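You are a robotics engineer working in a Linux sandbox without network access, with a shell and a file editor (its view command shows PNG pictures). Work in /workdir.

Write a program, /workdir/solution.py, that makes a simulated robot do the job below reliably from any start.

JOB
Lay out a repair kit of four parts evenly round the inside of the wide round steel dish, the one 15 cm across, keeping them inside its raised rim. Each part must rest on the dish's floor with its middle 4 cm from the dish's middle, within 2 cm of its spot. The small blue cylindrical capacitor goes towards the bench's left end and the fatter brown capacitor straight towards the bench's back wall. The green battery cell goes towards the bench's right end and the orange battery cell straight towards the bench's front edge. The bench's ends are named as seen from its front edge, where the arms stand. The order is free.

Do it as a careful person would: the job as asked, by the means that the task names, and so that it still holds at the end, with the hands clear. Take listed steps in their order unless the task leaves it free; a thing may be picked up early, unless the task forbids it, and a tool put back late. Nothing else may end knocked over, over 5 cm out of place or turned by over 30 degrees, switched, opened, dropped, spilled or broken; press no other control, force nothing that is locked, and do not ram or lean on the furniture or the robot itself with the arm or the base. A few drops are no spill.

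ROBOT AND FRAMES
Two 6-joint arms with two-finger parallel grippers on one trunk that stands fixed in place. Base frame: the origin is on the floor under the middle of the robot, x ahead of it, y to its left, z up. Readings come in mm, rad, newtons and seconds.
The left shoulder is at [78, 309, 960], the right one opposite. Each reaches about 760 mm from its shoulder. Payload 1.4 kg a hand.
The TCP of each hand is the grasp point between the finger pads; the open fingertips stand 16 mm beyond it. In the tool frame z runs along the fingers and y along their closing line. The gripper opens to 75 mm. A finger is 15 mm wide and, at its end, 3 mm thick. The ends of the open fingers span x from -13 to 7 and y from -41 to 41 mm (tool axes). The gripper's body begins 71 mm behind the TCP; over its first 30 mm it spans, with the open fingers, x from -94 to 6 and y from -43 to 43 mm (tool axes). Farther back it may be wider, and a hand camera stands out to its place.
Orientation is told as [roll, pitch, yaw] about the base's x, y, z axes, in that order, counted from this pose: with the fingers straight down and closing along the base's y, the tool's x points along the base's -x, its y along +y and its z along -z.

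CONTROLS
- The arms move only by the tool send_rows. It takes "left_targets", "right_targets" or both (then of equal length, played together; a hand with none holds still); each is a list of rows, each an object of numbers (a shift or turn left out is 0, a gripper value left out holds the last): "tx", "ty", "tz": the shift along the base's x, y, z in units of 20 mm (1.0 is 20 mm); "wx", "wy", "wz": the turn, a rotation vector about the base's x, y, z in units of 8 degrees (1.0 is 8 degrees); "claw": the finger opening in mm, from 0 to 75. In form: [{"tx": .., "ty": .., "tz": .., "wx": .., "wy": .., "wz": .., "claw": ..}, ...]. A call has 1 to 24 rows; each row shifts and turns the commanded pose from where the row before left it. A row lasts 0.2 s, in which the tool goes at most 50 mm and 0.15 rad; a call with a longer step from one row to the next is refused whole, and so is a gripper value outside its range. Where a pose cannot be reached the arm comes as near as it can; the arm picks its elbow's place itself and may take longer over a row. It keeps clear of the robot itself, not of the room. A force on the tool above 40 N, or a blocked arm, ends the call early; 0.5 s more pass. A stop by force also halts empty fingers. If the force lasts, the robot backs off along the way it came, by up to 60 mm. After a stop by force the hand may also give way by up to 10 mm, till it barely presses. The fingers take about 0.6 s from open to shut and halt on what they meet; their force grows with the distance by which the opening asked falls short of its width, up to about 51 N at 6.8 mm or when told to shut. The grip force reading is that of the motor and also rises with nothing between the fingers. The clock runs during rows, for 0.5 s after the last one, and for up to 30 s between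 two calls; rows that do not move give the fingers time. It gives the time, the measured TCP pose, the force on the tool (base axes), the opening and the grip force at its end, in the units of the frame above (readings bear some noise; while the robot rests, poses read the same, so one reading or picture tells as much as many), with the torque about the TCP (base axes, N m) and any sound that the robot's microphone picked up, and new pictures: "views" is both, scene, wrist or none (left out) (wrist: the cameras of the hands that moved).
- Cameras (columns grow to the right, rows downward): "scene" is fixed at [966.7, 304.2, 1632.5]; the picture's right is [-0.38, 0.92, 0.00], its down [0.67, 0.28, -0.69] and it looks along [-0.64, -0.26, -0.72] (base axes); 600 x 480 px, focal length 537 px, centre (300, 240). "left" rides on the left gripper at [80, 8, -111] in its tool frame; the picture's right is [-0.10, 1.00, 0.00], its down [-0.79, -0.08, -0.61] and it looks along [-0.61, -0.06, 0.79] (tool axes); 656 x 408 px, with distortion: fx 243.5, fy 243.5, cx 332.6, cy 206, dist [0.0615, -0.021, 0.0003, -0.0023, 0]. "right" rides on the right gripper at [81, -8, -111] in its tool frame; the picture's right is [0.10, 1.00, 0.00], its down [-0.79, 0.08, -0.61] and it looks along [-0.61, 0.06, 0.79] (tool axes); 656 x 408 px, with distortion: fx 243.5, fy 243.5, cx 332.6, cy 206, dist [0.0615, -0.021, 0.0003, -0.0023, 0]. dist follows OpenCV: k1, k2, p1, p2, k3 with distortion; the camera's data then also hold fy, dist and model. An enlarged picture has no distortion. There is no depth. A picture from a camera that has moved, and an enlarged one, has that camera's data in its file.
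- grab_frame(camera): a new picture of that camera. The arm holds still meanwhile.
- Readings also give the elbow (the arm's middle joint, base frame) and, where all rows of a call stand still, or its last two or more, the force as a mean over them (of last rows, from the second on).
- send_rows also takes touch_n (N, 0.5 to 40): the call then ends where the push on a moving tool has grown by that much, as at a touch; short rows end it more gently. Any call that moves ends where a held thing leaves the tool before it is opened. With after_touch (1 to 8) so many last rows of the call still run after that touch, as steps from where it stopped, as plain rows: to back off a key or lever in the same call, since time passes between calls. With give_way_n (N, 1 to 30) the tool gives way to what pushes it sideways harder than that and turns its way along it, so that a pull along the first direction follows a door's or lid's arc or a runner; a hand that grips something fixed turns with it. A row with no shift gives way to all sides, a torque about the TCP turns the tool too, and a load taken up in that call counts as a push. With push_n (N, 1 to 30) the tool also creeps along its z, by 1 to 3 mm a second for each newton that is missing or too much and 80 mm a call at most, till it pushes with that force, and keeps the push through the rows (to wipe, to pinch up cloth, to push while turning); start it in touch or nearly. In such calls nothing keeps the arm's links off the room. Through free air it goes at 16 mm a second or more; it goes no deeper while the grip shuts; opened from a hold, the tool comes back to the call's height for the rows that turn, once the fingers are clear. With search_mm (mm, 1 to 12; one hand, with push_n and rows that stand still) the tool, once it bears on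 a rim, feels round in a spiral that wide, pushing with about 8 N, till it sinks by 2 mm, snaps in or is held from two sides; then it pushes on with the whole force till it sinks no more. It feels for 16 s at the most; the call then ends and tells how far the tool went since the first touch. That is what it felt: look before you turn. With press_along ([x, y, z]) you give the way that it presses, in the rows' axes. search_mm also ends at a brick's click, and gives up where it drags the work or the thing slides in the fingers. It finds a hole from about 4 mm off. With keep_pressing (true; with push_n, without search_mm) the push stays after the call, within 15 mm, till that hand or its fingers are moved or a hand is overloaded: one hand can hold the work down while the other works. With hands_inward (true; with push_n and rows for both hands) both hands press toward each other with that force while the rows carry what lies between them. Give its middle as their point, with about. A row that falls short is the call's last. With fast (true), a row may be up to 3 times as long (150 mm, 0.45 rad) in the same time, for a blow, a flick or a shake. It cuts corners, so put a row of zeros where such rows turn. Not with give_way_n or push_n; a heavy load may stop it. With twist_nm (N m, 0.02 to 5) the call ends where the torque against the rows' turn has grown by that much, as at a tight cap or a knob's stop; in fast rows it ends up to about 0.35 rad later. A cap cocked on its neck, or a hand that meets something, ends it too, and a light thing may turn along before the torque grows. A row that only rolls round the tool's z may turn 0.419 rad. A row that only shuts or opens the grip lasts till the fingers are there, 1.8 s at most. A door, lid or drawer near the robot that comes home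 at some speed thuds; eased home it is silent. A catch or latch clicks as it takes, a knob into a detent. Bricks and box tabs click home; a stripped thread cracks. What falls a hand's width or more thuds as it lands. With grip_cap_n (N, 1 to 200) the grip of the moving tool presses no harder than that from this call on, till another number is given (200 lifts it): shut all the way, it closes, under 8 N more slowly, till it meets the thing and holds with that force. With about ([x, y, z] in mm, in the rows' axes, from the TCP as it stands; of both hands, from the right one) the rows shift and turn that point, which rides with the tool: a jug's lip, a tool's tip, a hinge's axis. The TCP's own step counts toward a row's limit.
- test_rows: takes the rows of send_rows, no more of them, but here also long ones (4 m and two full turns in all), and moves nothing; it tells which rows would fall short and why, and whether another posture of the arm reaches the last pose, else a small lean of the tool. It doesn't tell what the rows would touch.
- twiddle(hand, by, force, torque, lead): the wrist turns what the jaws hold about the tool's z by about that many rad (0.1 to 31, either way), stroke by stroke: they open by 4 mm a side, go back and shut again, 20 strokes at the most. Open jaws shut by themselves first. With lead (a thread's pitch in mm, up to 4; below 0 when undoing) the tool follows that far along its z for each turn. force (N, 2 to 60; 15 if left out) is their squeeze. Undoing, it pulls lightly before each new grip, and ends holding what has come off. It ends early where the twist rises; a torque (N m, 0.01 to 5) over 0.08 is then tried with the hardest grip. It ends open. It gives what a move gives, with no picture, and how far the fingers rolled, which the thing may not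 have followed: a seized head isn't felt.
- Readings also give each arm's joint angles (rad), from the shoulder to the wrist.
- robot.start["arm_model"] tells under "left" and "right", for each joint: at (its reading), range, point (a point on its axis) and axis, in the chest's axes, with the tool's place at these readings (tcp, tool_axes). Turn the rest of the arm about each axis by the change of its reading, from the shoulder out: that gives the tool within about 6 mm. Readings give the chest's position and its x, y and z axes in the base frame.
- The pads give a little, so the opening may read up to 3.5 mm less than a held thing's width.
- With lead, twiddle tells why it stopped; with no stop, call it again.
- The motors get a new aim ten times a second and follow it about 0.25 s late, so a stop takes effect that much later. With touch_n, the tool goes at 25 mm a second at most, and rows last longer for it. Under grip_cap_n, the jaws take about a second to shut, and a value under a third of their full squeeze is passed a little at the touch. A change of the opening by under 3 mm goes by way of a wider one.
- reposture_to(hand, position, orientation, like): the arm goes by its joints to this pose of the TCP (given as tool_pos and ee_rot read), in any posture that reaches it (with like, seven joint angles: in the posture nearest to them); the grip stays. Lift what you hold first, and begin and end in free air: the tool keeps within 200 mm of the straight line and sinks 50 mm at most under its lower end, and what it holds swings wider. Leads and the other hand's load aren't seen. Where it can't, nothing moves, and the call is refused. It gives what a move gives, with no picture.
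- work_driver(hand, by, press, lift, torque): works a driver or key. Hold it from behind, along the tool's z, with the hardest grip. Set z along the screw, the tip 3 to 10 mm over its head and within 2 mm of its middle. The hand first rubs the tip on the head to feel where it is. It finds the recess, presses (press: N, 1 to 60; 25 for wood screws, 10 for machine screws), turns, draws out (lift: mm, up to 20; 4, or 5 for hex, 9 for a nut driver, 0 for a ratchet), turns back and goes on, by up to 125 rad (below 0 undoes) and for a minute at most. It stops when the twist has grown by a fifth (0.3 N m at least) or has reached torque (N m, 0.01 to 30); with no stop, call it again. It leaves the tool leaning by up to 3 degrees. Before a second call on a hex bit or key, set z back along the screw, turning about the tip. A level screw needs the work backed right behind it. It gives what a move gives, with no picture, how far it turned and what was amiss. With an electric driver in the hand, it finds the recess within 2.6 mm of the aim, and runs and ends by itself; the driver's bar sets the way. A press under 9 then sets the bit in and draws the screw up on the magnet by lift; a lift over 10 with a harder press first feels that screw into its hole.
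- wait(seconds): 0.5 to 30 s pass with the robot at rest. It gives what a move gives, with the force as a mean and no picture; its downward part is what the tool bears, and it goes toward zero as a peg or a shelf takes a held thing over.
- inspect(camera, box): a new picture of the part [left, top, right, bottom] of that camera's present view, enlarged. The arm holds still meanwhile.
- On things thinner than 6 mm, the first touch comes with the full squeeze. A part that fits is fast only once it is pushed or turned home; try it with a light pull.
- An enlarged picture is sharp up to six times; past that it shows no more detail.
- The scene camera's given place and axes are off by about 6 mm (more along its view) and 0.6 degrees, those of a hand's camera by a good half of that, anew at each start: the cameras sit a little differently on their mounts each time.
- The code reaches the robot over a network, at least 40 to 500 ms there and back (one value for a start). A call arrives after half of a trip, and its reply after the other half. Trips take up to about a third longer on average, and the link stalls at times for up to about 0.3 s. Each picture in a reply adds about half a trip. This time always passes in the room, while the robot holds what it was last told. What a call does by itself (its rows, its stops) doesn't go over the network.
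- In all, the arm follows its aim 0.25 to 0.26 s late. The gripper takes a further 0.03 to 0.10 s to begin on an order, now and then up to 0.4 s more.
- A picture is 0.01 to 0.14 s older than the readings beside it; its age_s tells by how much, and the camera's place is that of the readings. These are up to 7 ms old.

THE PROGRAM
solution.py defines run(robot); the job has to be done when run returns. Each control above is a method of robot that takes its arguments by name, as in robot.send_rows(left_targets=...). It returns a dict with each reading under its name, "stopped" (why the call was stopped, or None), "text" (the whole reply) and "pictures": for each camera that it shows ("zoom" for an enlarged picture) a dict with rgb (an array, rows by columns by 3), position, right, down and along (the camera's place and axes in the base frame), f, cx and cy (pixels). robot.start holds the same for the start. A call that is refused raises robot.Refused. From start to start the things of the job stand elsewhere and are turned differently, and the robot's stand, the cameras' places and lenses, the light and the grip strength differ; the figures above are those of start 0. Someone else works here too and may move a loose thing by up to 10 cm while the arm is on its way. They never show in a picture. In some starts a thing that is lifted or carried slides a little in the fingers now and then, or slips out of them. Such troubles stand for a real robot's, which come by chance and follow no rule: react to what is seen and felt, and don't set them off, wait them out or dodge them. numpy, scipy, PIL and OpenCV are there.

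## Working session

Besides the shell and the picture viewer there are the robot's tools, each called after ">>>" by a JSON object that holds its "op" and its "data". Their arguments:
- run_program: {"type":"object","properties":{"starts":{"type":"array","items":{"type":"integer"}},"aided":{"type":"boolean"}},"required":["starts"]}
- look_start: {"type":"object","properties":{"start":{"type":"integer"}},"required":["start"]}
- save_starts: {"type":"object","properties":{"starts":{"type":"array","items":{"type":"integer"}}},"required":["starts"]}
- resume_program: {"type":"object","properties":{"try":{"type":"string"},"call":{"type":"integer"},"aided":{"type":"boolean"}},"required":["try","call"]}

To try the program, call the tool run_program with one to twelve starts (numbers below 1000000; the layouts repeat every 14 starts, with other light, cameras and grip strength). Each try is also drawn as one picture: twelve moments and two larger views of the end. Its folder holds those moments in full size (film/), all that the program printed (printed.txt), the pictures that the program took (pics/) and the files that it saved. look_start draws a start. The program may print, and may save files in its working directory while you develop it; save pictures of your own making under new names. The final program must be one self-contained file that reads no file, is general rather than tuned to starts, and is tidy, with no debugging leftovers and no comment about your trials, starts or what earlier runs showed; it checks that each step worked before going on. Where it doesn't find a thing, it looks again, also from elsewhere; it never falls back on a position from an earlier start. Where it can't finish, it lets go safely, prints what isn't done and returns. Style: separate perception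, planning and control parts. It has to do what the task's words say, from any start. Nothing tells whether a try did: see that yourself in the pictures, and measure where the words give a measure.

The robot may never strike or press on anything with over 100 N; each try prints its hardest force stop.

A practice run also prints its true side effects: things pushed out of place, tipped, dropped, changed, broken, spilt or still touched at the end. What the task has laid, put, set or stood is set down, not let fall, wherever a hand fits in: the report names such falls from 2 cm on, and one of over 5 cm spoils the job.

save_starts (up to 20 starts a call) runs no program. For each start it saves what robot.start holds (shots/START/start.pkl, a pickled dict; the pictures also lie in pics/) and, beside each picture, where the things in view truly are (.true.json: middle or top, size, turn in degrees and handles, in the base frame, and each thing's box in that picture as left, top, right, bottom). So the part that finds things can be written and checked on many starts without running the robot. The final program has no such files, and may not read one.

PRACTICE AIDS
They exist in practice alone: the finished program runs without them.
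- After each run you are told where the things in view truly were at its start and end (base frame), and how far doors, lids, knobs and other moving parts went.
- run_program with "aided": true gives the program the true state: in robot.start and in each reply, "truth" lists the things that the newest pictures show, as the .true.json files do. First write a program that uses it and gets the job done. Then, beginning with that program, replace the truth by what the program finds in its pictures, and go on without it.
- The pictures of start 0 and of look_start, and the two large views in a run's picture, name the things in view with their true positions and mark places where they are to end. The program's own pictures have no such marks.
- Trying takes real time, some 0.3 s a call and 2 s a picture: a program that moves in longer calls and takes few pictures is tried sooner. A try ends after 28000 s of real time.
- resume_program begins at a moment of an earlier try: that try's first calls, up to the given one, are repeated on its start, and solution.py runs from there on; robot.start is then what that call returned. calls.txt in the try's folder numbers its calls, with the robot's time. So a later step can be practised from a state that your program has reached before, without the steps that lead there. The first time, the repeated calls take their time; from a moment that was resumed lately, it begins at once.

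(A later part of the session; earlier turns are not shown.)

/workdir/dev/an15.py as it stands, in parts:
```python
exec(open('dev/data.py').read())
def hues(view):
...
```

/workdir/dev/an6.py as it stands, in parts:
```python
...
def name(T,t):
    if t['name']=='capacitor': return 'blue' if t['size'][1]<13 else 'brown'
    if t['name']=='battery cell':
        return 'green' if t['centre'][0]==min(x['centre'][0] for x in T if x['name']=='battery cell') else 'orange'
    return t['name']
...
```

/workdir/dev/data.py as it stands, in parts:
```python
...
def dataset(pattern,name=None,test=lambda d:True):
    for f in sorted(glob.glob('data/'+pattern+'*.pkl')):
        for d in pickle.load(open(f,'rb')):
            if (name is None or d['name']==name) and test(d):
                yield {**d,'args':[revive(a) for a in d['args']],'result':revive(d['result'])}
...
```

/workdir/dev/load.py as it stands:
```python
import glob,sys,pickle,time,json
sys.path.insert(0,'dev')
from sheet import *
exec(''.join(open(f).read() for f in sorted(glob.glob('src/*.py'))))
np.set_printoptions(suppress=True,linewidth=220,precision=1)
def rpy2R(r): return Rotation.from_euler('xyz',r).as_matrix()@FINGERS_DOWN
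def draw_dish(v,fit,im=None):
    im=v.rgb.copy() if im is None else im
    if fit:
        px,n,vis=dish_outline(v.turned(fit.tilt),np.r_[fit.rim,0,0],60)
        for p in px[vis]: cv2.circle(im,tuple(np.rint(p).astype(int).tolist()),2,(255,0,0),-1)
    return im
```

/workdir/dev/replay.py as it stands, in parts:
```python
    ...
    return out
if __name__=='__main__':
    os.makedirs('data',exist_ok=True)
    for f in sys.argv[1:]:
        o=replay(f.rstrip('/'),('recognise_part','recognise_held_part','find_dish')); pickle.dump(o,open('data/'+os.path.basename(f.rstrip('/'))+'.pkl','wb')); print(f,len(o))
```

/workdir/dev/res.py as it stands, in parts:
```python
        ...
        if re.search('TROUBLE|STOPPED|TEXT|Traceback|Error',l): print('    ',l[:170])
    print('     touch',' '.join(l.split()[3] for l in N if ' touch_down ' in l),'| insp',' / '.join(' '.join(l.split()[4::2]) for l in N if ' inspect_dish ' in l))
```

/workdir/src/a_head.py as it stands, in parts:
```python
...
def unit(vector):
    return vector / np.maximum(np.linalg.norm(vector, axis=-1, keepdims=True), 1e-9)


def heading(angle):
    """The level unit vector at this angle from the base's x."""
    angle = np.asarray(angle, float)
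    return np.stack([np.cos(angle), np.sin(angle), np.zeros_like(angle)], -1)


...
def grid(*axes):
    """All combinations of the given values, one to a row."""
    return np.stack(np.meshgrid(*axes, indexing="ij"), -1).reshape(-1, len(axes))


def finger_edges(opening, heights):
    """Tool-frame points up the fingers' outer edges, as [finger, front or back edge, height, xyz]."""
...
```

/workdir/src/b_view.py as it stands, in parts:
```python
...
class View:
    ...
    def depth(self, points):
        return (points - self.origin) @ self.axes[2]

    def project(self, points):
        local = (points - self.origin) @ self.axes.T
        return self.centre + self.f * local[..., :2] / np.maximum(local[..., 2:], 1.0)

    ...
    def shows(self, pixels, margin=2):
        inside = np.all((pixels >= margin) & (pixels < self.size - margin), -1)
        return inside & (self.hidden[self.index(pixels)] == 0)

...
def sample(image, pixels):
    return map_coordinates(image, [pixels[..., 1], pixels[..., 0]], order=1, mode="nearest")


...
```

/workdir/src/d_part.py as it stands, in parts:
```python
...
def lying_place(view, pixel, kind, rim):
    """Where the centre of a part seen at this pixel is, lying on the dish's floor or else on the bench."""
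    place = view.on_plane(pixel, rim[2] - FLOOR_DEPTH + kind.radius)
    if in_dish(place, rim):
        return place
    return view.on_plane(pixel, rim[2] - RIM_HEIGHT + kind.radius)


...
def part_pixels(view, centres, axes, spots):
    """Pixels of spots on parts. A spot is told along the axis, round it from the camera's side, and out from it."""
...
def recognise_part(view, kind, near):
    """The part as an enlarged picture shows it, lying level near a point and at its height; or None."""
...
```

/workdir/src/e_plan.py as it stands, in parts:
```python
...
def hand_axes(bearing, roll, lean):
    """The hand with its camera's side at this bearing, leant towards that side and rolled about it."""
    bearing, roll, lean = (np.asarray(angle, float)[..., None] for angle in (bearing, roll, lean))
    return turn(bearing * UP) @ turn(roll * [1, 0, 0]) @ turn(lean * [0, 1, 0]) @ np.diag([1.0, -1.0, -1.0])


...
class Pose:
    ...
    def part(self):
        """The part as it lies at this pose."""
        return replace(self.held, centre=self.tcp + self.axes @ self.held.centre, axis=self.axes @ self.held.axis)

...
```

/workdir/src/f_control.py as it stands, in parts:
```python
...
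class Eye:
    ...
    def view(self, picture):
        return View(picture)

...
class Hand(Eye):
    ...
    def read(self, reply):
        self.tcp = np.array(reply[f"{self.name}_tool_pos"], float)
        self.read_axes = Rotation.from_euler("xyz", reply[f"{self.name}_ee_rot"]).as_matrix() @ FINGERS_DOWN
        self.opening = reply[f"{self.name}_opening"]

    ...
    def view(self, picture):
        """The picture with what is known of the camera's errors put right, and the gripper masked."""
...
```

View /workdir/dev/a.png

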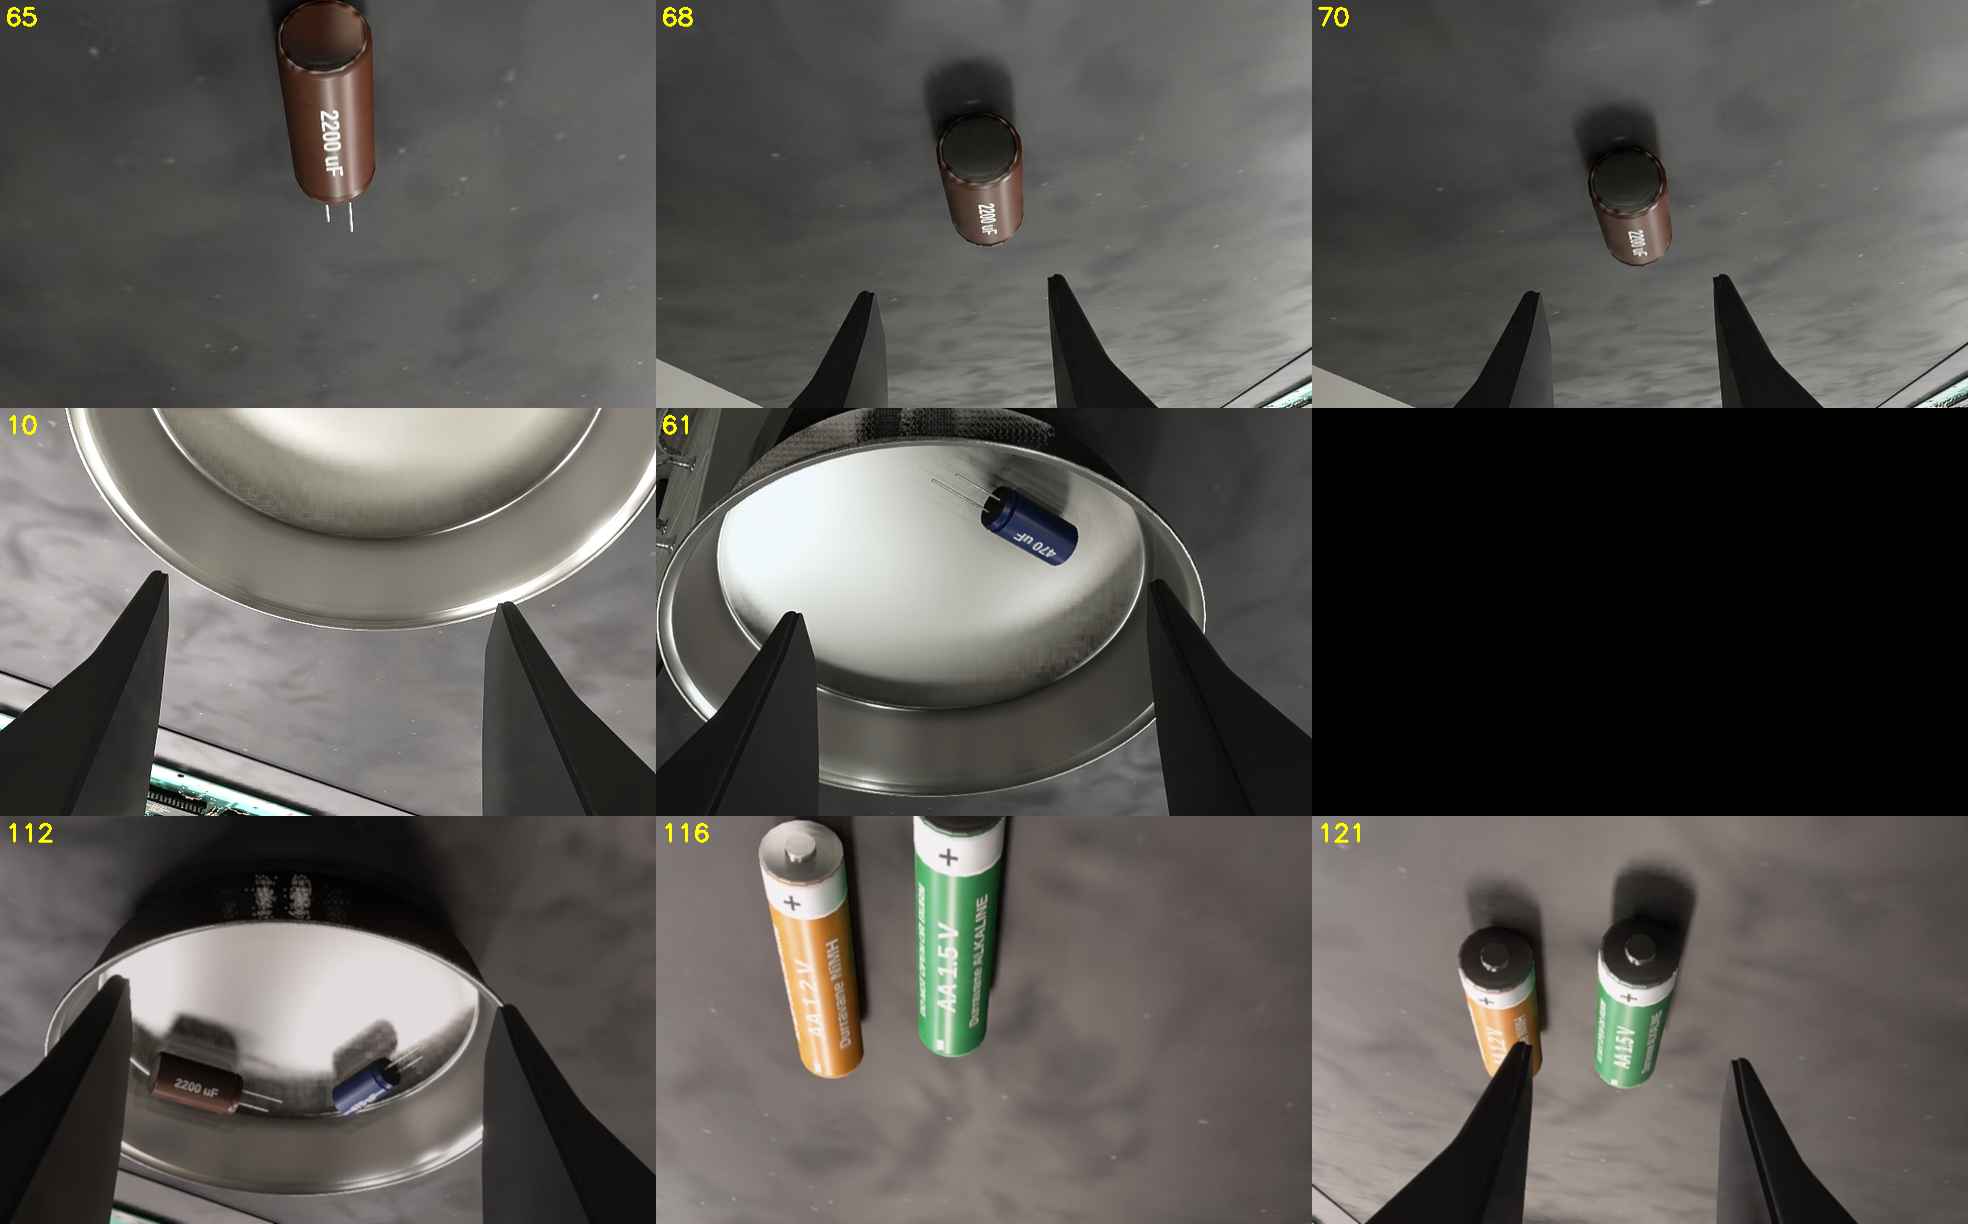

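```bash
cd /workdir; (python dev/replay.py runs/008_start1 runs/008_start7 &  python dev/replay.py runs/008_start9; wait) 2>&1 | grep runs
cat > dev/an16.py <<'E'
exec(open('dev/data.py').read())
import re
def refine_part(view,part,zs,dbg=False):
    kind=part.kind; half,radius=kind.sleeve/2,kind.radius
    sides = grid(np.linspace(-0.85, 0.85, 20) * half, [-np.pi / 2, np.pi / 2], [radius])
    ends = grid([-half, half], np.linspace(-1.2, 1.2, 12), [radius])
    if kind.leads: ends = np.vstack([ends, grid([half], np.pi + np.linspace(-1.2, 1.2, 12), [radius])])
    spots=np.vstack([sides,ends]); onward=np.vstack([sides + [0.5, 0, 0], ends + [0, 0.1, 0]])
    axis=part.axis*np.sign((view.origin-part.centre)@part.axis)
    pose=np.r_[part.centre,np.arctan2(axis[1],axis[0])]; z0=pose[2]
    scale=view.f/view.depth(part.centre)
    img=np.log(cv2.GaussianBlur(view.rgb.astype(np.float32),(0,0),0.8)+30)
    px=lambda p,s: part_pixels(view,p[:3],heading(p[3]),s)
    for reach in (2.0,1.4,0.9,0.6):
        P=px(pose,spots); N=unit((px(pose,onward)-P)[:,::-1]*[-1,1]); steps=np.linspace(-1,1,41)*reach*scale
        prof=np.stack([sample(img[...,c],P[:,None]+steps[:,None]*N[:,None]) for c in range(3)],-1)
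        sl=np.linalg.norm(np.gradient(prof,steps,axis=1),axis=-1)
        best=np.argmax(sl*(1-0.5*np.linspace(-1,1,41)**2),1); E=P+steps[best,None]*N
        w=view.shows(P)*np.tanh(sl[np.arange(len(P)),best]/0.05)
        f=lambda p: np.r_[w*np.sum((px(p,spots)-E)*N,1)/scale/0.5,(p[2]-z0)/zs]
        pose=least_squares(f,pose,loss='soft_l1',f_scale=0.4,x_scale=[1,1,1,0.05],max_nfev=15).x
    r=np.sum((px(pose,spots)-E)*N,1)/scale
    return replace(part,centre=pose[:3],axis=heading(pose[3])),np.median(np.abs(r))
if __name__=='__main__':
  for run in sys.argv[1:]:
    N=open(glob.glob('runs/'+run+'*/notes.txt')[0]).read().splitlines()
    T=[(int(l.split()[0]),l) for l in N if ' touch_down ' in l]
    D=list(dataset(run,'recognise_part',lambda d:d['camera']!='scene' and d['result'] is not None))
    last=0
    for c,l in T:
        V=[d for d in D if c-26<d['call']<c and d['call']>last]; last=c
        if not V or c-V[-1]['call']>17: continue
        k=V[-1]['args'][1]; V=[d for d in V if d['args'][1] is k][-3:]
        nums=[float(x) for x in re.findall(r'-?\d+\.?\d*',l.split('|')[1])]; tcp,a,o=np.array(nums[:3]),np.radians(nums[3:6]),nums[6]
        floor=(tcp+finger_edges(o,[0.]).reshape(-1,3)@hand_axes(*a).T)[:,2].min()
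        out=[]
        for d in V:
            v=d['args'][0]; p0=recognise_part(v,k,d['args'][2] if len(d['args'])==3 else lying_place(v,v.project(d['args'][3]),k,d['args'][2]))
            if p0 is None: continue
            p,e=refine_part(v,p0,10.); sight=v.origin-p.centre
            out.append('%d dz%5.1f→%5.1f y%6.1f→%6.1f t%.1f e%.2f'%(d['call'],p0.centre[2]-k.radius-floor,p.centre[2]-k.radius-floor,p0.centre[1],p.centre[1],np.hypot(*sight[:2])/sight[2],e))
        print(run[-1],l.split('|')[1].split()[0][0],k.name[:3],'%+d'%np.sign(p0.axis@sight),'%.0f'%floor,' | '.join(out))
E
python dev/an16.py 008_start1 008_start7 008_start9 007_start0 007_start2
```

```text
runs/008_start9 110
runs/008_start1 60
runs/008_start7 46
1 l blu +1 849 15 dz  3.5→ -0.1 y 296.8→ 300.5 t1.1 e0.11 | 16 dz  3.5→ -0.5 y 296.0→ 300.4 t1.1 e0.13 | 18 dz  3.5→  0.5 y 291.0→ 297.2 t1.5 e0.06
1 l bro +1 850 63 dz  2.5→  1.0 y 403.7→ 405.3 t1.2 e0.12 | 64 dz  2.5→  0.4 y 402.0→ 404.5 t1.1 e0.12 | 66 dz  2.5→  0.3 y 396.9→ 403.6 t2.1 e0.08
1 r gre +1 849 115 dz -1.0→ -3.8 y-263.4→-261.0 t0.8 e0.21 | 116 dz -1.0→ -4.2 y-266.8→-264.1 t0.7 e0.04 | 118 dz -1.0→ -5.3 y-266.9→-262.3 t1.1 e0.13
1 r ora +1 850 160 dz -1.4→ -2.3 y-241.9→-241.0 t0.8 e0.04 | 161 dz -1.4→ -2.2 y-242.1→-241.2 t0.8 e0.03 | 163 dz -1.4→ -3.7 y-242.2→-239.7 t1.1 e0.14
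7 r blu +1 847 14 dz  0.6→ -0.3 y 187.4→ 188.1 t1.0 e0.11 | 15 dz  0.6→  2.5 y 192.1→ 189.3 t1.1 e0.11 | 17 dz  0.6→  2.0 y 191.6→ 190.2 t1.5 e0.10
7 l bro -1 850 66 dz  6.3→ -5.7 y 332.4→ 322.8 t0.9 e0.29 | 68 dz  6.3→  0.5 y 346.0→ 333.6 t1.7 e0.05 | 70 dz  6.3→ -0.6 y 348.6→ 334.5 t1.9 e0.08
7 l bro -1 850 101 dz  6.3→ -6.2 y 330.9→ 319.7 t1.0 e0.30 | 103 dz  6.3→  0.7 y 344.2→ 333.3 t1.7 e0.05 | 105 dz  6.3→ -0.1 y 348.5→ 334.9 t1.9 e0.07
7 l bro -1 849 134 dz  7.0→  2.5 y 331.5→ 327.5 t1.0 e0.05 | 136 dz  7.0→  0.6 y 342.2→ 329.3 t1.6 e0.10 | 138 dz  7.0→  0.6 y 347.5→ 332.4 t1.9 e0.08
9 l blu +1 853 15 dz  1.6→ -1.0 y 298.1→ 300.4 t0.9 e0.15 | 16 dz  1.6→ -0.6 y 298.4→ 300.1 t0.9 e0.17 | 18 dz  1.6→  0.7 y 296.4→ 297.8 t1.3 e0.14
9 l bro +1 856 63 dz  0.0→  5.4 y 409.4→ 402.4 t1.2 e0.21 | 64 dz  0.0→  6.3 y 411.3→ 403.0 t1.2 e0.17 | 66 dz  0.0→  2.8 y 412.0→ 407.7 t1.6 e0.06
9 r gre -1 848 117 dz  4.5→ -3.2 y-292.9→-284.5 t1.0 e0.20 | 119 dz  4.5→ -4.1 y-301.7→-288.8 t1.8 e0.17 | 121 dz  4.5→ -4.0 y-303.7→-288.7 t2.0 e0.14
9 r ora -1 851 147 dz  1.7→  3.5 y-268.1→-265.7 t1.1 e0.13 | 148 dz  1.7→  3.9 y-268.5→-266.0 t1.1 e0.15 | 150 dz  1.7→  2.1 y-265.4→-264.3 t1.7 e0.14
9 l ora -1 874 193 dz-11.2→-12.3 y  73.9→  74.2 t1.2 e0.05 | 201 dz -5.1→ -4.8 y  67.5→  67.1 t0.8 e0.15 | 203 dz -5.1→ -6.4 y  65.9→  67.3 t1.2 e0.11
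9 r gre -1 851 243 dz -1.5→  1.0 y-286.5→-284.3 t1.1 e0.06 | 244 dz -1.5→  2.0 y-286.6→-283.0 t1.1 e0.05 | 246 dz -1.5→ -1.9 y-286.2→-286.6 t1.6 e0.21
9 l gre -1 870 297 dz -2.4→ -2.6 y  27.6→  27.5 t1.0 e0.02 | 305 dz  1.8→  2.1 y  28.4→  28.5 t1.0 e0.06 | 307 dz  1.8→  1.1 y  26.6→  27.4 t1.5 e0.06
0 r gre +1 851 14 dz  0.9→ -6.2 y-327.8→-323.0 t0.7 e0.10 | 16 dz  0.9→ -5.1 y-328.2→-321.7 t1.1 e0.05 | 18 dz  0.9→ -5.2 y-326.6→-319.5 t1.2 e0.05
0 r ora -1 850 57 dz  1.4→  3.7 y-323.5→-321.2 t0.8 e0.06 | 59 dz  1.4→  2.6 y-323.1→-321.6 t1.0 e0.03
0 l blu +1 849 107 dz  0.9→ -3.7 y 382.2→ 387.3 t1.0 e0.14 | 109 dz  0.9→ -3.2 y 379.9→ 387.1 t1.5 e0.12
0 l bro -1 849 160 dz  0.8→ -3.0 y 312.7→ 303.5 t1.9 e0.22 | 174 dz  0.8→ -4.6 y 309.2→ 301.3 t1.2 e0.22 | 176 dz  0.8→ -2.4 y 310.0→ 303.0 t1.7 e0.16
2 l blu -1 847 14 dz -9.2→ -5.6 y 274.1→ 276.8 t0.8 e0.13 | 16 dz -9.2→ -5.1 y 272.6→ 276.8 t1.0 e0.12
2 r gre +1 853 68 dz  2.0→ -1.8 y-270.9→-265.9 t1.8 e0.08 | 70 dz  2.0→ -6.0 y-264.7→-244.3 t2.3 e0.17 | 72 dz  2.0→ -5.4 y-262.5→-245.5 t2.2 e0.16
2 l bro +1 843 110 dz -4.5→  0.4 y 338.5→ 333.9 t1.1 e0.15 | 112 dz -4.5→ -1.1 y 338.0→ 334.2 t1.3 e0.18 | 114 dz -4.5→ -1.1 y 339.8→ 335.5 t1.4 e0.21
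2 r ora +1 855 188 dz -0.2→ -4.1 y-254.4→-246.3 t2.0 e0.12 | 190 dz -0.2→ -1.6 y-257.6→-253.9 t1.5 e0.21 | 192 dz -0.2→ -1.7 y-259.9→-256.8 t1.6 e0.17
```

```bash
cd /workdir && ls . dev src runs && wc -l src/*.py && cat src/a_head.py src/b_view.py src/c_dish.py
```

```text
.:
data
dev
pics
runs
shots
solution.py
src
start0

dev:
a.png
an1.py
an10.py
an11.py
an12.py
an13.py
an14.py
an15.py
an16.py
an2.py
an3.py
an4.py
an5.py
an6.py
an7.py
an8.py
an9.py
b.png
build.sh
data.py
e1.py
e2.py
e3.py
e4.py
fr.py
fr2.py
hook.py
kin.py
lg.py
lib0.py
load.py
ls.py
m_scene0.png
m_scene1.png
m_scene2.png
mont.py
p0.py
pl1.py
pl2.py
pl3.py
reach.py
replay.py
res.py
sheet.py
src_v1
tr.py
v1.py

runs:
002_start1
003_start2
004_start1
004_start3
005_start0
005_start10
005_start4
005_start6
005_start9
006_start0
007_start0
007_start1
007_start2
008_start1
008_start7
008_start9

src:
a_head.py
b_view.py
c_dish.py
d_part.py
e_plan.py
f_control.py
g_job.py
   93 src/a_head.py
  112 src/b_view.py
   84 src/c_dish.py
  210 src/d_part.py
  246 src/e_plan.py
  284 src/f_control.py
  340 src/g_job.py
 1369 total
"""Lays out a repair kit of four parts round the inside of the wide steel dish.

The scene camera gives a first survey. Each part is then picked up and set down
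under the eye of the hand's own camera, and heights are found by a light touch.
Lengths are in mm, angles in rad unless a name says degrees.
"""
import copy
from collections import Counter
from dataclasses import dataclass, replace

import cv2
import numpy as np
from scipy.ndimage import map_coordinates
from scipy.optimize import least_squares
from scipy.spatial.transform import Rotation

UP = np.array([0.0, 0.0, 1.0])
FINGERS_DOWN = np.diag([-1.0, 1.0, -1.0])

# The bench top's likely height, how far off that may be, and the stretch of it that is searched.
BENCH_Z, BENCH_Z_SPREAD = 850.0, 40.0
WORK_X, WORK_Y = (280.0, 760.0), (-600.0, 600.0)

# The dish, told from the middle of its rim.
RIM_RADIUS, RIM_INNER_RADIUS, RIM_HEIGHT = 75.0, 70.0, 42.0
FLOOR_RADIUS, FLOOR_DEPTH = 62.5, 28.0
SPOT_RADIUS = 40.0

# A finger in the tool frame: its tip's corner on the camera's side and, by height
# above the tip, how thick it is and where its back edge lies.
TIP = np.array([7.0, 0.0, 16.0])
FINGER_HEIGHT = np.array([0.0, 18.0, 27.0, 55.0, 78.0])
FINGER_THICKNESS = np.array([2.0, 5.5, 7.2, 17.5, 25.0])
FINGER_BACK = np.array([-7.0, -25.0, -32.0, -55.0, -92.0])


@dataclass(frozen=True)
class Kind:
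    """A part of the kit: a coloured cylinder with a tail of wire leads or a white band."""
    name: str
    hues: tuple      # degrees, in the opponent colour plane
    radius: float
    sleeve: float    # length of the coloured cylinder
    tail: float      # length of what sticks out beyond it
    leads: bool
    spot: float      # heading of its spot from the dish's middle


KIT = (
    Kind("blue capacitor", (-153, -122), 6.25, 25.0, 18.0, True, np.pi / 2),
    Kind("brown capacitor", (6, 27), 7.75, 31.0, 18.0, True, 0.0),
    Kind("green cell", (126, 158), 7.1, 42.0, 8.0, False, -np.pi / 2),
    Kind("orange cell", (26, 70), 7.1, 42.0, 8.0, False, np.pi),
)


def turn(vector):
    """The rotation matrix (or stack of them) of a rotation vector."""
    return Rotation.from_rotvec(vector).as_matrix()


def turn_between(start, end):
    """The rotation vector that takes one orientation to another."""
    return Rotation.from_matrix(end @ start.T).as_rotvec()


def unit(vector):
    return vector / np.maximum(np.linalg.norm(vector, axis=-1, keepdims=True), 1e-9)


def heading(angle):
    """The level unit vector at this angle from the base's x."""
    angle = np.asarray(angle, float)
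    return np.stack([np.cos(angle), np.sin(angle), np.zeros_like(angle)], -1)


def wrap(angle):
    return (angle + np.pi) % (2 * np.pi) - np.pi


def grid(*axes):
    """All combinations of the given values, one to a row."""
    return np.stack(np.meshgrid(*axes, indexing="ij"), -1).reshape(-1, len(axes))


def finger_edges(opening, heights):
    """Tool-frame points up the fingers' outer edges, as [finger, front or back edge, height, xyz]."""
    heights = np.asarray(heights, float)
    outer = opening / 2 + np.interp(heights, FINGER_HEIGHT, FINGER_THICKNESS)
    front, back = np.full_like(heights, TIP[0]), np.interp(heights, FINGER_HEIGHT, FINGER_BACK)
    return np.array([[np.stack([x, side * outer, TIP[2] - heights], -1) for x in (front, back)] for side in (-1, 1)])


# ---------------------------------------------------------------------------
# Perception
# ---------------------------------------------------------------------------

class View:
    """A picture as an ideal pinhole camera placed in the base frame."""

    def __init__(self, picture):
        self.f = float(picture["f"])
        self.centre = np.array([picture["cx"], picture["cy"]], float) - 0.5
        self.rgb = np.ascontiguousarray(picture["rgb"])
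        self.size = np.array(self.rgb.shape[1::-1])
        self.hidden = np.zeros(self.rgb.shape[:2], np.uint8)
        if picture.get("dist") is not None:
            ideal = np.array([[self.f, 0, self.centre[0]], [0, self.f, self.centre[1]], [0, 0, 1]])
            real = ideal.copy()
            real[1, 1] = picture.get("fy", self.f)
            source = cv2.initUndistortRectifyMap(real, np.array(picture["dist"], float), None, ideal,
                                                 self.size.tolist(), cv2.CV_32FC1)
            self.rgb = cv2.remap(self.rgb, *source, cv2.INTER_CUBIC, borderMode=cv2.BORDER_REPLICATE)
            self.hidden = cv2.remap(self.hidden, *source, cv2.INTER_NEAREST, borderValue=1)
        self.origin = np.array(picture["position"], float)
        self.axes = np.array([picture["right"], picture["down"], picture["along"]], float)
        self.pivot = self.origin

    def turned(self, vector):
        """The same picture with the camera turned about its pivot, the TCP of its hand."""
        view, matrix = copy.copy(self), turn(vector)
        view.origin = self.pivot + matrix @ (self.origin - self.pivot)
        view.axes = self.axes @ matrix.T
        return view

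    def depth(self, points):
        return (points - self.origin) @ self.axes[2]

    def project(self, points):
        local = (points - self.origin) @ self.axes.T
        return self.centre + self.f * local[..., :2] / np.maximum(local[..., 2:], 1.0)

    def rays(self, pixels):
        flat = (np.asarray(pixels, float) - self.centre) / self.f
        return flat @ self.axes[:2] + self.axes[2]

    def on_plane(self, pixels, z):
        """Where the pixels' rays meet the level plane at this height."""
        rays = self.rays(pixels)
        return self.origin + rays * (z - self.origin[2]) / np.minimum(rays[..., 2:], -1e-3)

    def index(self, pixels):
        """Row and column of the nearest pixels, held inside the picture."""
        whole = np.clip(np.rint(pixels), 0, self.size - 1).astype(int)
        return whole[..., 1], whole[..., 0]

    def shows(self, pixels, margin=2):
        inside = np.all((pixels >= margin) & (pixels < self.size - margin), -1)
        return inside & (self.hidden[self.index(pixels)] == 0)

    def hide(self, points, margin=3):
        """Marks what the convex body with these corners covers as not to be trusted."""
        hull = cv2.convexHull(np.clip(self.project(points), -9000, 9000).astype(np.int32))
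        cv2.fillConvexPoly(self.hidden, hull, 1)
        cv2.polylines(self.hidden, [hull], True, 1, 2 * margin)

    def detail(self, fine=0.7, coarse=2.5):
        """Brightness without its slow changes, so that sharp edges count and soft highlights don't."""
        grey = np.log(cv2.cvtColor(self.rgb, cv2.COLOR_RGB2GRAY).astype(np.float32) + 50.0)
        return cv2.GaussianBlur(grey, (0, 0), fine) - cv2.GaussianBlur(grey, (0, 0), coarse)


def sample(image, pixels):
    return map_coordinates(image, [pixels[..., 1], pixels[..., 0]], order=1, mode="nearest")


EDGE_BINS = 8


def edge_responses(view, tolerance):
    """For each direction, how strongly a clean edge of it runs within tolerance of each pixel."""
    grey = view.detail()
    gx, gy = cv2.Sobel(grey, -1, 1, 0) / 8, cv2.Sobel(grey, -1, 0, 1) / 8
    strength, angle = np.tanh(np.hypot(gx, gy) / 0.025), np.arctan2(gy, gx)
    disc = cv2.getStructuringElement(cv2.MORPH_ELLIPSE, (2 * tolerance + 1,) * 2)
    maps = np.array([cv2.dilate(strength * np.cos(angle - k * np.pi / EDGE_BINS) ** 8, disc)
                     for k in range(EDGE_BINS)], np.float32)
    maps -= 0.7 * np.roll(maps, EDGE_BINS // 2, 0)
    maps[:, view.hidden > 0] = 0.25
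    maps[:, [0, -1], :] = maps[:, :, [0, -1]] = 0.25
    return maps


def edge_strength(view, responses, pixels, along):
    """How strongly an edge runs through these pixels in these directions."""
    bins = np.rint(np.arctan2(along[..., 0], -along[..., 1]) * EDGE_BINS / np.pi).astype(int)
    return responses[(bins % EDGE_BINS, *view.index(pixels))]


def best_poses(rate, poses, count):
    """So many of the poses that rate highest, the best first."""
    scores = np.concatenate([rate(batch) for batch in np.array_split(poses, len(poses) // 3000 + 1)])
    return poses[np.argsort(-scores)[:count]]


def narrow_down(rate, poses, pitch, lowest=-np.inf, highest=np.inf):
    """Tries poses ever nearer to the best ones from a grid of this pitch; returns the best few."""
    random = np.random.default_rng(0)
    for width, keep in ((0.5, 80), (0.4, 50), (0.3, 30), (0.2, 20), (0.15, 12)):
        trials = np.repeat(poses, 800 * len(pitch) // len(poses), 0)
        trials = np.clip(trials + width * pitch * random.normal(size=trials.shape), lowest, highest)
        poses = best_poses(rate, np.vstack([poses, trials]), keep)
    return poses


@dataclass
class DishFit:
    rim: np.ndarray      # the middle of the rim, once the camera is turned by tilt
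    tilt: np.ndarray     # the turn of the camera that makes the dish level
    support: float       # the share of the visible outline that lies on an edge


def dish_outline(view, poses, count):
    """Pixels, directions and visibility of the rim (first) and of the ring round the floor.

    A pose is the rim's middle and the dish's apparent turn about x and y.
    """
    middles = poses[..., None, :3]
    axes = np.swapaxes(turn(np.concatenate([poses[..., 3:], 0 * poses[..., :1]], -1)), -1, -2)
    spokes, normal = heading(np.linspace(0, 2 * np.pi, count, endpoint=False)) @ axes, axes[..., 2:, :]
    ring = middles + FLOOR_RADIUS * spokes - FLOOR_DEPTH * normal
    pixels = view.project(np.stack([middles + RIM_RADIUS * spokes, ring], -3))
    along = np.roll(pixels, -1, -2) - np.roll(pixels, 1, -2)
    sight = view.origin - ring
    through = ring + sight * FLOOR_DEPTH / np.maximum(np.sum(sight * normal, -1, keepdims=True), 1.0)
    open_to_view = np.linalg.norm(through - middles, axis=-1) < RIM_INNER_RADIUS - 2
    return pixels, along, np.stack([np.ones_like(open_to_view), open_to_view], -2)


def dish_scorer(view, tolerance):
    """A function that rates poses of the dish by the edges under its outline."""
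    responses = edge_responses(view, tolerance)

    def rate(poses):
        pixels, along, visible = dish_outline(view, poses, 40)
        return (edge_strength(view, responses, pixels, along) * visible).sum((1, 2)) / visible.sum((1, 2))

    return rate


def refine_dish(view, pose, tilt_spread):
    """Pulls the dish's outline onto the nearest edges."""
    grey = view.detail()
    scale = view.f / np.linalg.norm(pose[:3] - view.origin)
    for reach in np.maximum(np.array([3.5, 2.5, 2.0, 1.5]) * scale, 2.5):
        pixels, along, visible = dish_outline(view, pose, 120)
        outward = unit(along[..., ::-1] * [-1, 1])
        steps = np.arange(-reach, reach + 0.01, 0.25)
        profiles = sample(grey, pixels[..., None, :] + steps[:, None] * outward[..., None, :])
        slopes = np.gradient(profiles, 0.25, axis=-1)
        # The rim ends in a bright lip; the ring may be lighter or darker than the wall.
        slopes = np.stack([np.maximum(-slopes[0], 0.4 * slopes[0]), np.abs(slopes[1])])
        best = np.argmax(slopes * (1 - 0.5 * (steps / reach) ** 2), -1)
        edges = pixels + steps[best][..., None] * outward
        seen = visible & view.shows(pixels)
        clear = seen & (np.take_along_axis(slopes, best[..., None], -1)[..., 0] > 0.008)
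        if seen[0].sum() < 50 or clear[0].sum() < 30:
            return None
        weights = clear * np.array([[1.0], [0.6]])

        def misses(values):
            return np.sum((dish_outline(view, values, 120)[0] - edges) * outward, -1)

        pose = least_squares(lambda values: np.r_[(misses(values) * weights).ravel(), values[3:] / tilt_spread],
                             pose, loss="soft_l1", f_scale=0.5, x_scale=[1, 1, 1, 0.01, 0.01], max_nfev=15).x
    on_edge = clear & (np.abs(misses(pose)) < max(0.9, 0.7 * scale))
    support = (on_edge[0].sum() + 0.5 * on_edge[1].sum()) / (seen[0].sum() + 0.5 * seen[1].sum())
    tilt = -np.r_[pose[3:], 0.0]
    return DishFit(view.pivot + turn(tilt) @ (pose[:3] - view.pivot), tilt, support)


def find_dish(view, guess, spread, tilt_spread):
    """The best fit of the dish within spread (x, y, z) of the guess, or None."""
    scale = view.f / np.linalg.norm(guess - view.origin)
    step = max(5.0, 3.0 / scale)
    pitch = np.array([step, step, 1.6 * step, np.radians(4), np.radians(4)])
    limits = np.r_[spread, tilt_spread, tilt_spread]
    middle = np.r_[guess, 0.0, 0.0]
    poses = middle + grid(*[p * np.arange(-(half // p), half // p + 1) for p, half in zip(pitch, limits)])
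    poses = poses[(view.depth(poses[:, :3]) > 40) & view.shows(view.project(poses[:, :3]), margin=-60)]
    if not len(poses):
        return None
    tolerance = int(np.clip(0.5 * step * scale, 2, 5))
    poses = best_poses(dish_scorer(view, tolerance), poses, 150)
    poses = narrow_down(dish_scorer(view, (tolerance + 1) // 2), poses, pitch, middle - limits, middle + limits)
    fits = [refine_dish(view, pose, max(tilt_spread, 1e-4)) for pose in poses[::4]]
    return max(filter(None, fits), key=lambda fit: fit.support, default=None)
```

```bash
cd /workdir && cat src/d_part.py
```

```text
@dataclass
class Part:
    """Where a part lies."""
    kind: Kind
    centre: np.ndarray   # of the coloured cylinder
    axis: np.ndarray     # points to the tail
    tail_sure: bool = False
    match: float = 0.0   # how well the picture bore it out, up to 2

    @property
    def middle(self):
        """Its middle: that of its length, or with thin leads nearer that of its body."""
        share = 0.35 if self.kind.leads else 0.5
        return self.centre + self.axis * self.kind.tail * share * self.tail_sure

    def shifted(self, offset):
        return replace(self, centre=self.centre + offset)

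    def lies_like(self, other, distance, angle):
        """Whether it is within this distance and angle of another sighting, whichever way round."""
        return np.linalg.norm(self.centre - other.centre) < distance and abs(self.axis @ other.axis) > np.cos(angle)

    def facing_like(self, other):
        """The part with its tail at the end where another sighting has it."""
        return replace(self, axis=self.axis * np.sign(self.axis @ other.axis), tail_sure=other.tail_sure)

    def turn_from(self, axis):
        """The least turn about the vertical from this axis to its own."""
        return np.arctan(np.cross(axis, self.axis)[2] / (axis @ self.axis))

    def spine(self, count=9):
        """Points along its axis from end to end, and its radius at each."""
        kind = self.kind
        along = np.linspace(-kind.sleeve / 2, kind.sleeve / 2 + kind.tail, count)
        radii = np.where(kind.leads & (along > kind.sleeve / 2 + 2), 4.0, kind.radius)
        return self.centre + np.outer(along, self.axis), radii

    def distance(self, points):
        """How far points are from it; where its tail isn't known, both ends count as half of one."""
        kind = self.kind
        relative = points - self.centre - self.axis * kind.tail / 2 * self.tail_sure
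        along = relative @ self.axis
        beyond = np.abs(along) - (kind.sleeve + kind.tail) / 2
        aside = np.sqrt(np.maximum(np.sum(relative ** 2, -1) - along ** 2, 0)) - kind.radius
        return np.hypot(np.maximum(beyond, 0), np.maximum(aside, 0)) + np.minimum(np.maximum(beyond, aside), 0)


def colour_match(view, kind):
    """From 0 to 1, how clearly each pixel has the part's hue once the picture's colour cast is taken out."""
    smooth = cv2.GaussianBlur(view.rgb.astype(np.float32), (0, 0), 0.7)
    red, green, blue = np.moveaxis(np.log(smooth + 12.0), -1, 0)
    tinted = np.stack([red - (green + blue) / 2, 0.866 * (green - blue)], -1)
    chroma = tinted - np.median(tinted[::3, ::3].reshape(-1, 2), 0)
    hue = np.degrees(np.arctan2(chroma[..., 1], chroma[..., 0]))
    needed = np.interp(smooth.max(-1), [130, 220], [0.24, 0.11])    # glare pales a colour
    strength = np.minimum(np.linalg.norm(chroma, axis=-1) / needed, np.linalg.norm(tinted, axis=-1) / 0.11)
    low, high = kind.hues
    return np.interp(strength, [0.4, 1.0], [0, 1]) * np.interp(hue, [low - 4, low, high, high + 4], [0, 1, 1, 0])


def colour_blobs(view, kind, scale):
    """Pixel lists of the patches of the part's hue, joined across narrow print and across wide highlights."""
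    mask = (colour_match(view, kind) > 0.99).astype(np.uint8)
    blobs = {}
    for share in (0.3, 0.65):
        gap = 2 * int(np.clip(share * kind.radius * scale, 1, 30)) + 1
        joined = cv2.morphologyEx(mask, cv2.MORPH_CLOSE, cv2.getStructuringElement(cv2.MORPH_ELLIPSE, (gap, gap)))
        _, labels, stats, _ = cv2.connectedComponentsWithStats(joined)
        for label, (*box, area) in enumerate(stats):
            if label and area >= 8:
                blobs[tuple(box)] = np.argwhere(labels == label)[:, ::-1].astype(float)
    return list(blobs.values())


def on_bench(place):
    return WORK_X[0] < place[0] < WORK_X[1] and WORK_Y[0] < place[1] < WORK_Y[1]


def in_dish(place, rim):
    return np.linalg.norm((place - rim)[:2]) < RIM_INNER_RADIUS - 3


def lying_place(view, pixel, kind, rim):
    """Where the centre of a part seen at this pixel is, lying on the dish's floor or else on the bench."""
    place = view.on_plane(pixel, rim[2] - FLOOR_DEPTH + kind.radius)
    if in_dish(place, rim):
        return place
    return view.on_plane(pixel, rim[2] - RIM_HEIGHT + kind.radius)


def sightings(view, kind, rim, near, radius):
    """The places within radius of a point where a blob might be the part, the likeliest first."""
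    edges = np.abs(view.detail()) > 0.06
    found = []
    for blob in colour_blobs(view, kind, view.f / max(view.depth(near), 80.0)):
        place = lying_place(view, blob.mean(0), kind, rim)
        distance = np.linalg.norm((place - near)[:2])
        if distance > radius or view.depth(place) < 40 or not on_bench(place):
            continue
        fill = len(blob) / (2 * kind.radius * kind.sleeve * (view.f / view.depth(place)) ** 2)
        if 0.06 < fill < 2.8:
            around = view.project(place + 32 * heading(np.linspace(0, 2 * np.pi, 80)))
            found.append((abs(np.log(fill / 0.9)) + 6 * edges[view.index(around)].mean() + distance / radius, place))
    places = []
    for _, place in sorted(found, key=lambda entry: entry[0]):
        if all(np.linalg.norm(place - other) > 15 for other in places):
            places.append(place)
    return places


def part_pixels(view, centres, axes, spots):
    """Pixels of spots on parts. A spot is told along the axis, round it from the camera's side, and out from it."""
    sight = view.origin - centres
    facing = unit(sight - axes * np.sum(sight * axes, -1, keepdims=True))
    along, angle, out = spots.T
    local = np.stack([along, out * np.cos(angle), out * np.sin(angle)], -1)
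    return view.project(centres[..., None, :] + local @ np.stack([axes, facing, np.cross(axes, facing)], -2))


def sleeve_scorer(view, kind, colour, tolerance):
    """A function that rates places of the sleeve by the edges round it and by its colour in it but not beside it."""
    responses, half, radius = edge_responses(view, tolerance), kind.sleeve / 2, kind.radius
    sides = grid(np.linspace(-0.9, 0.9, 9) * half, [-np.pi / 2, np.pi / 2], [radius])
    ends = grid([-half, half], np.linspace(-1.2, 1.2, 8), [radius])
    if kind.leads:
        # With no band in the way, the end nearer to the camera shows all round.
        ends = np.vstack([ends, grid([half], np.pi + np.linspace(-1.2, 1.2, 8), [radius])])
    outline = np.vstack([sides, ends, sides + [0.5, 0, 0], ends + [0, 0.1, 0]])
    inside = grid(np.linspace(-0.9, 0.9, 7) * half, [-1.0, -0.5, 0.5, 1.0], [radius])
    beside = np.vstack([sides + [0, 0, 2.0], grid([-half - 4], [-0.7, 0.0, 0.7], [radius]),
                        grid([half + 4], np.pi + np.array([-0.7, 0.0, 0.7]), [radius])])

    def rate(centres, axes):
        axes = axes * np.sign(np.sum((view.origin - centres) * axes, -1, keepdims=True))
        pixels, onward = np.split(part_pixels(view, centres, axes, outline), 2, -2)
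        edges = edge_strength(view, responses, pixels, onward - pixels).mean(-1)
        within, without = (colour[view.index(part_pixels(view, centres, axes, spots))].mean(-1)
                           for spots in (inside, beside))
        return edges, within - without

    return rate


def tail_evidence(view, kind, centre, axis):
    """How much the picture looks like leads or a white band beyond this end of the sleeve."""
    end = centre + axis * kind.sleeve / 2
    if kind.leads:
        spots = grid(np.linspace(7, 12, 6), [np.pi / 2], np.linspace(-6, 6, 61))
        return 8 * np.median(sample(view.detail(), part_pixels(view, end, axis, spots)).reshape(6, -1).max(1))
    spots = grid(np.linspace(2, 5, 4), np.linspace(-0.8, 0.8, 7), [kind.radius])
    return 2 * np.log(np.median(sample(view.rgb.min(-1).astype(float), part_pixels(view, end, axis, spots))) + 20)


def recognise_part(view, kind, near):
    """The part as an enlarged picture shows it, lying level near a point and at its height; or None."""
    colour, scale = colour_match(view, kind), view.f / view.depth(near)
    coarse, fine = (sleeve_scorer(view, kind, colour, max(int(mm * scale), 1)) for mm in (1.0, 0.45))

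    def rated(scorer, poses):
        return scorer(near + poses * [1, 1, 0], heading(poses[..., 2]))

    pitch = np.array([2.0, 2.0, np.pi / 24])
    poses = pitch * grid(np.arange(-9, 10), np.arange(-9, 10), np.arange(24))
    poses = best_poses(lambda trials: sum(rated(coarse, trials)), poses, 100)
    pose = narrow_down(lambda trials: sum(rated(fine, trials)), poses, pitch)[0]
    edges, tint = rated(fine, pose)
    centre, axis = near + pose * [1, 1, 0], heading(pose[2])
    if edges < 0.42 or tint < 0.33 or edges + tint < 1.0:
        return None
    lead = tail_evidence(view, kind, centre, axis) - tail_evidence(view, kind, centre, -axis)
    return Part(kind, centre, axis if lead > 0 else -axis, bool(abs(lead) > 0.5), float(edges + tint))


def bare_places(view, places, radius):
    """Those of the places round which the picture shows plain bench."""
    pixels = view.project(places[:, None] + (np.linspace(0.1, 1, 16)[:, None, None] * radius
                                            * heading(np.linspace(0, 2 * np.pi, 60))).reshape(-1, 3))
    busy = (np.abs(view.detail()) > 0.06)[view.index(pixels)] | ~view.shows(pixels)
    return places[busy.mean(1) < 0.005]


def find_camera_shift(view, tcp, axes, opening):
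    """How far the hand's camera sits from its given place (tool frame), by the fingers' outline.

    Also returns the share of the outline at which the finger stands out from what lies behind.
    """
    heights = np.linspace(1.5, 36, 24)
    sides = finger_edges(opening, heights)[:, 0]
    ends = finger_edges(opening - 1.2, np.zeros(6))[:, 0]
    points = np.concatenate([sides, ends], 1)
    outward = np.zeros_like(points)
    outward[:, :len(heights), 1] = [[-0.5], [0.5]]
    outward[:, len(heights):, 2] = 1.0
    grey = np.log(cv2.GaussianBlur(view.rgb.mean(-1, dtype=np.float32), (0, 0), 1.0) + 10.0)

    def contrast(shifts, gap):
        outside, inside = (
            grey[view.index(view.project(tcp + ((points + way * gap * outward).reshape(-1, 3) - shifts[:, None]) @ axes.T))]
            for way in (1, -1))
        darker = np.tanh((outside - inside) / 0.25)
        return np.maximum(darker, -0.5 * darker)

    shift = np.zeros(3)
    for half, step, gap in ((10.0, 0.8, 1.5), (1.6, 0.2, 0.7)):
        steps = np.arange(-half, half + 0.01, step)
        trials = shift + grid(steps, steps, steps)
        shift = trials[np.argmax(contrast(trials, gap).mean(1))]
    return shift, float(np.mean(contrast(shift[None], 1.0) > 0.3))
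```

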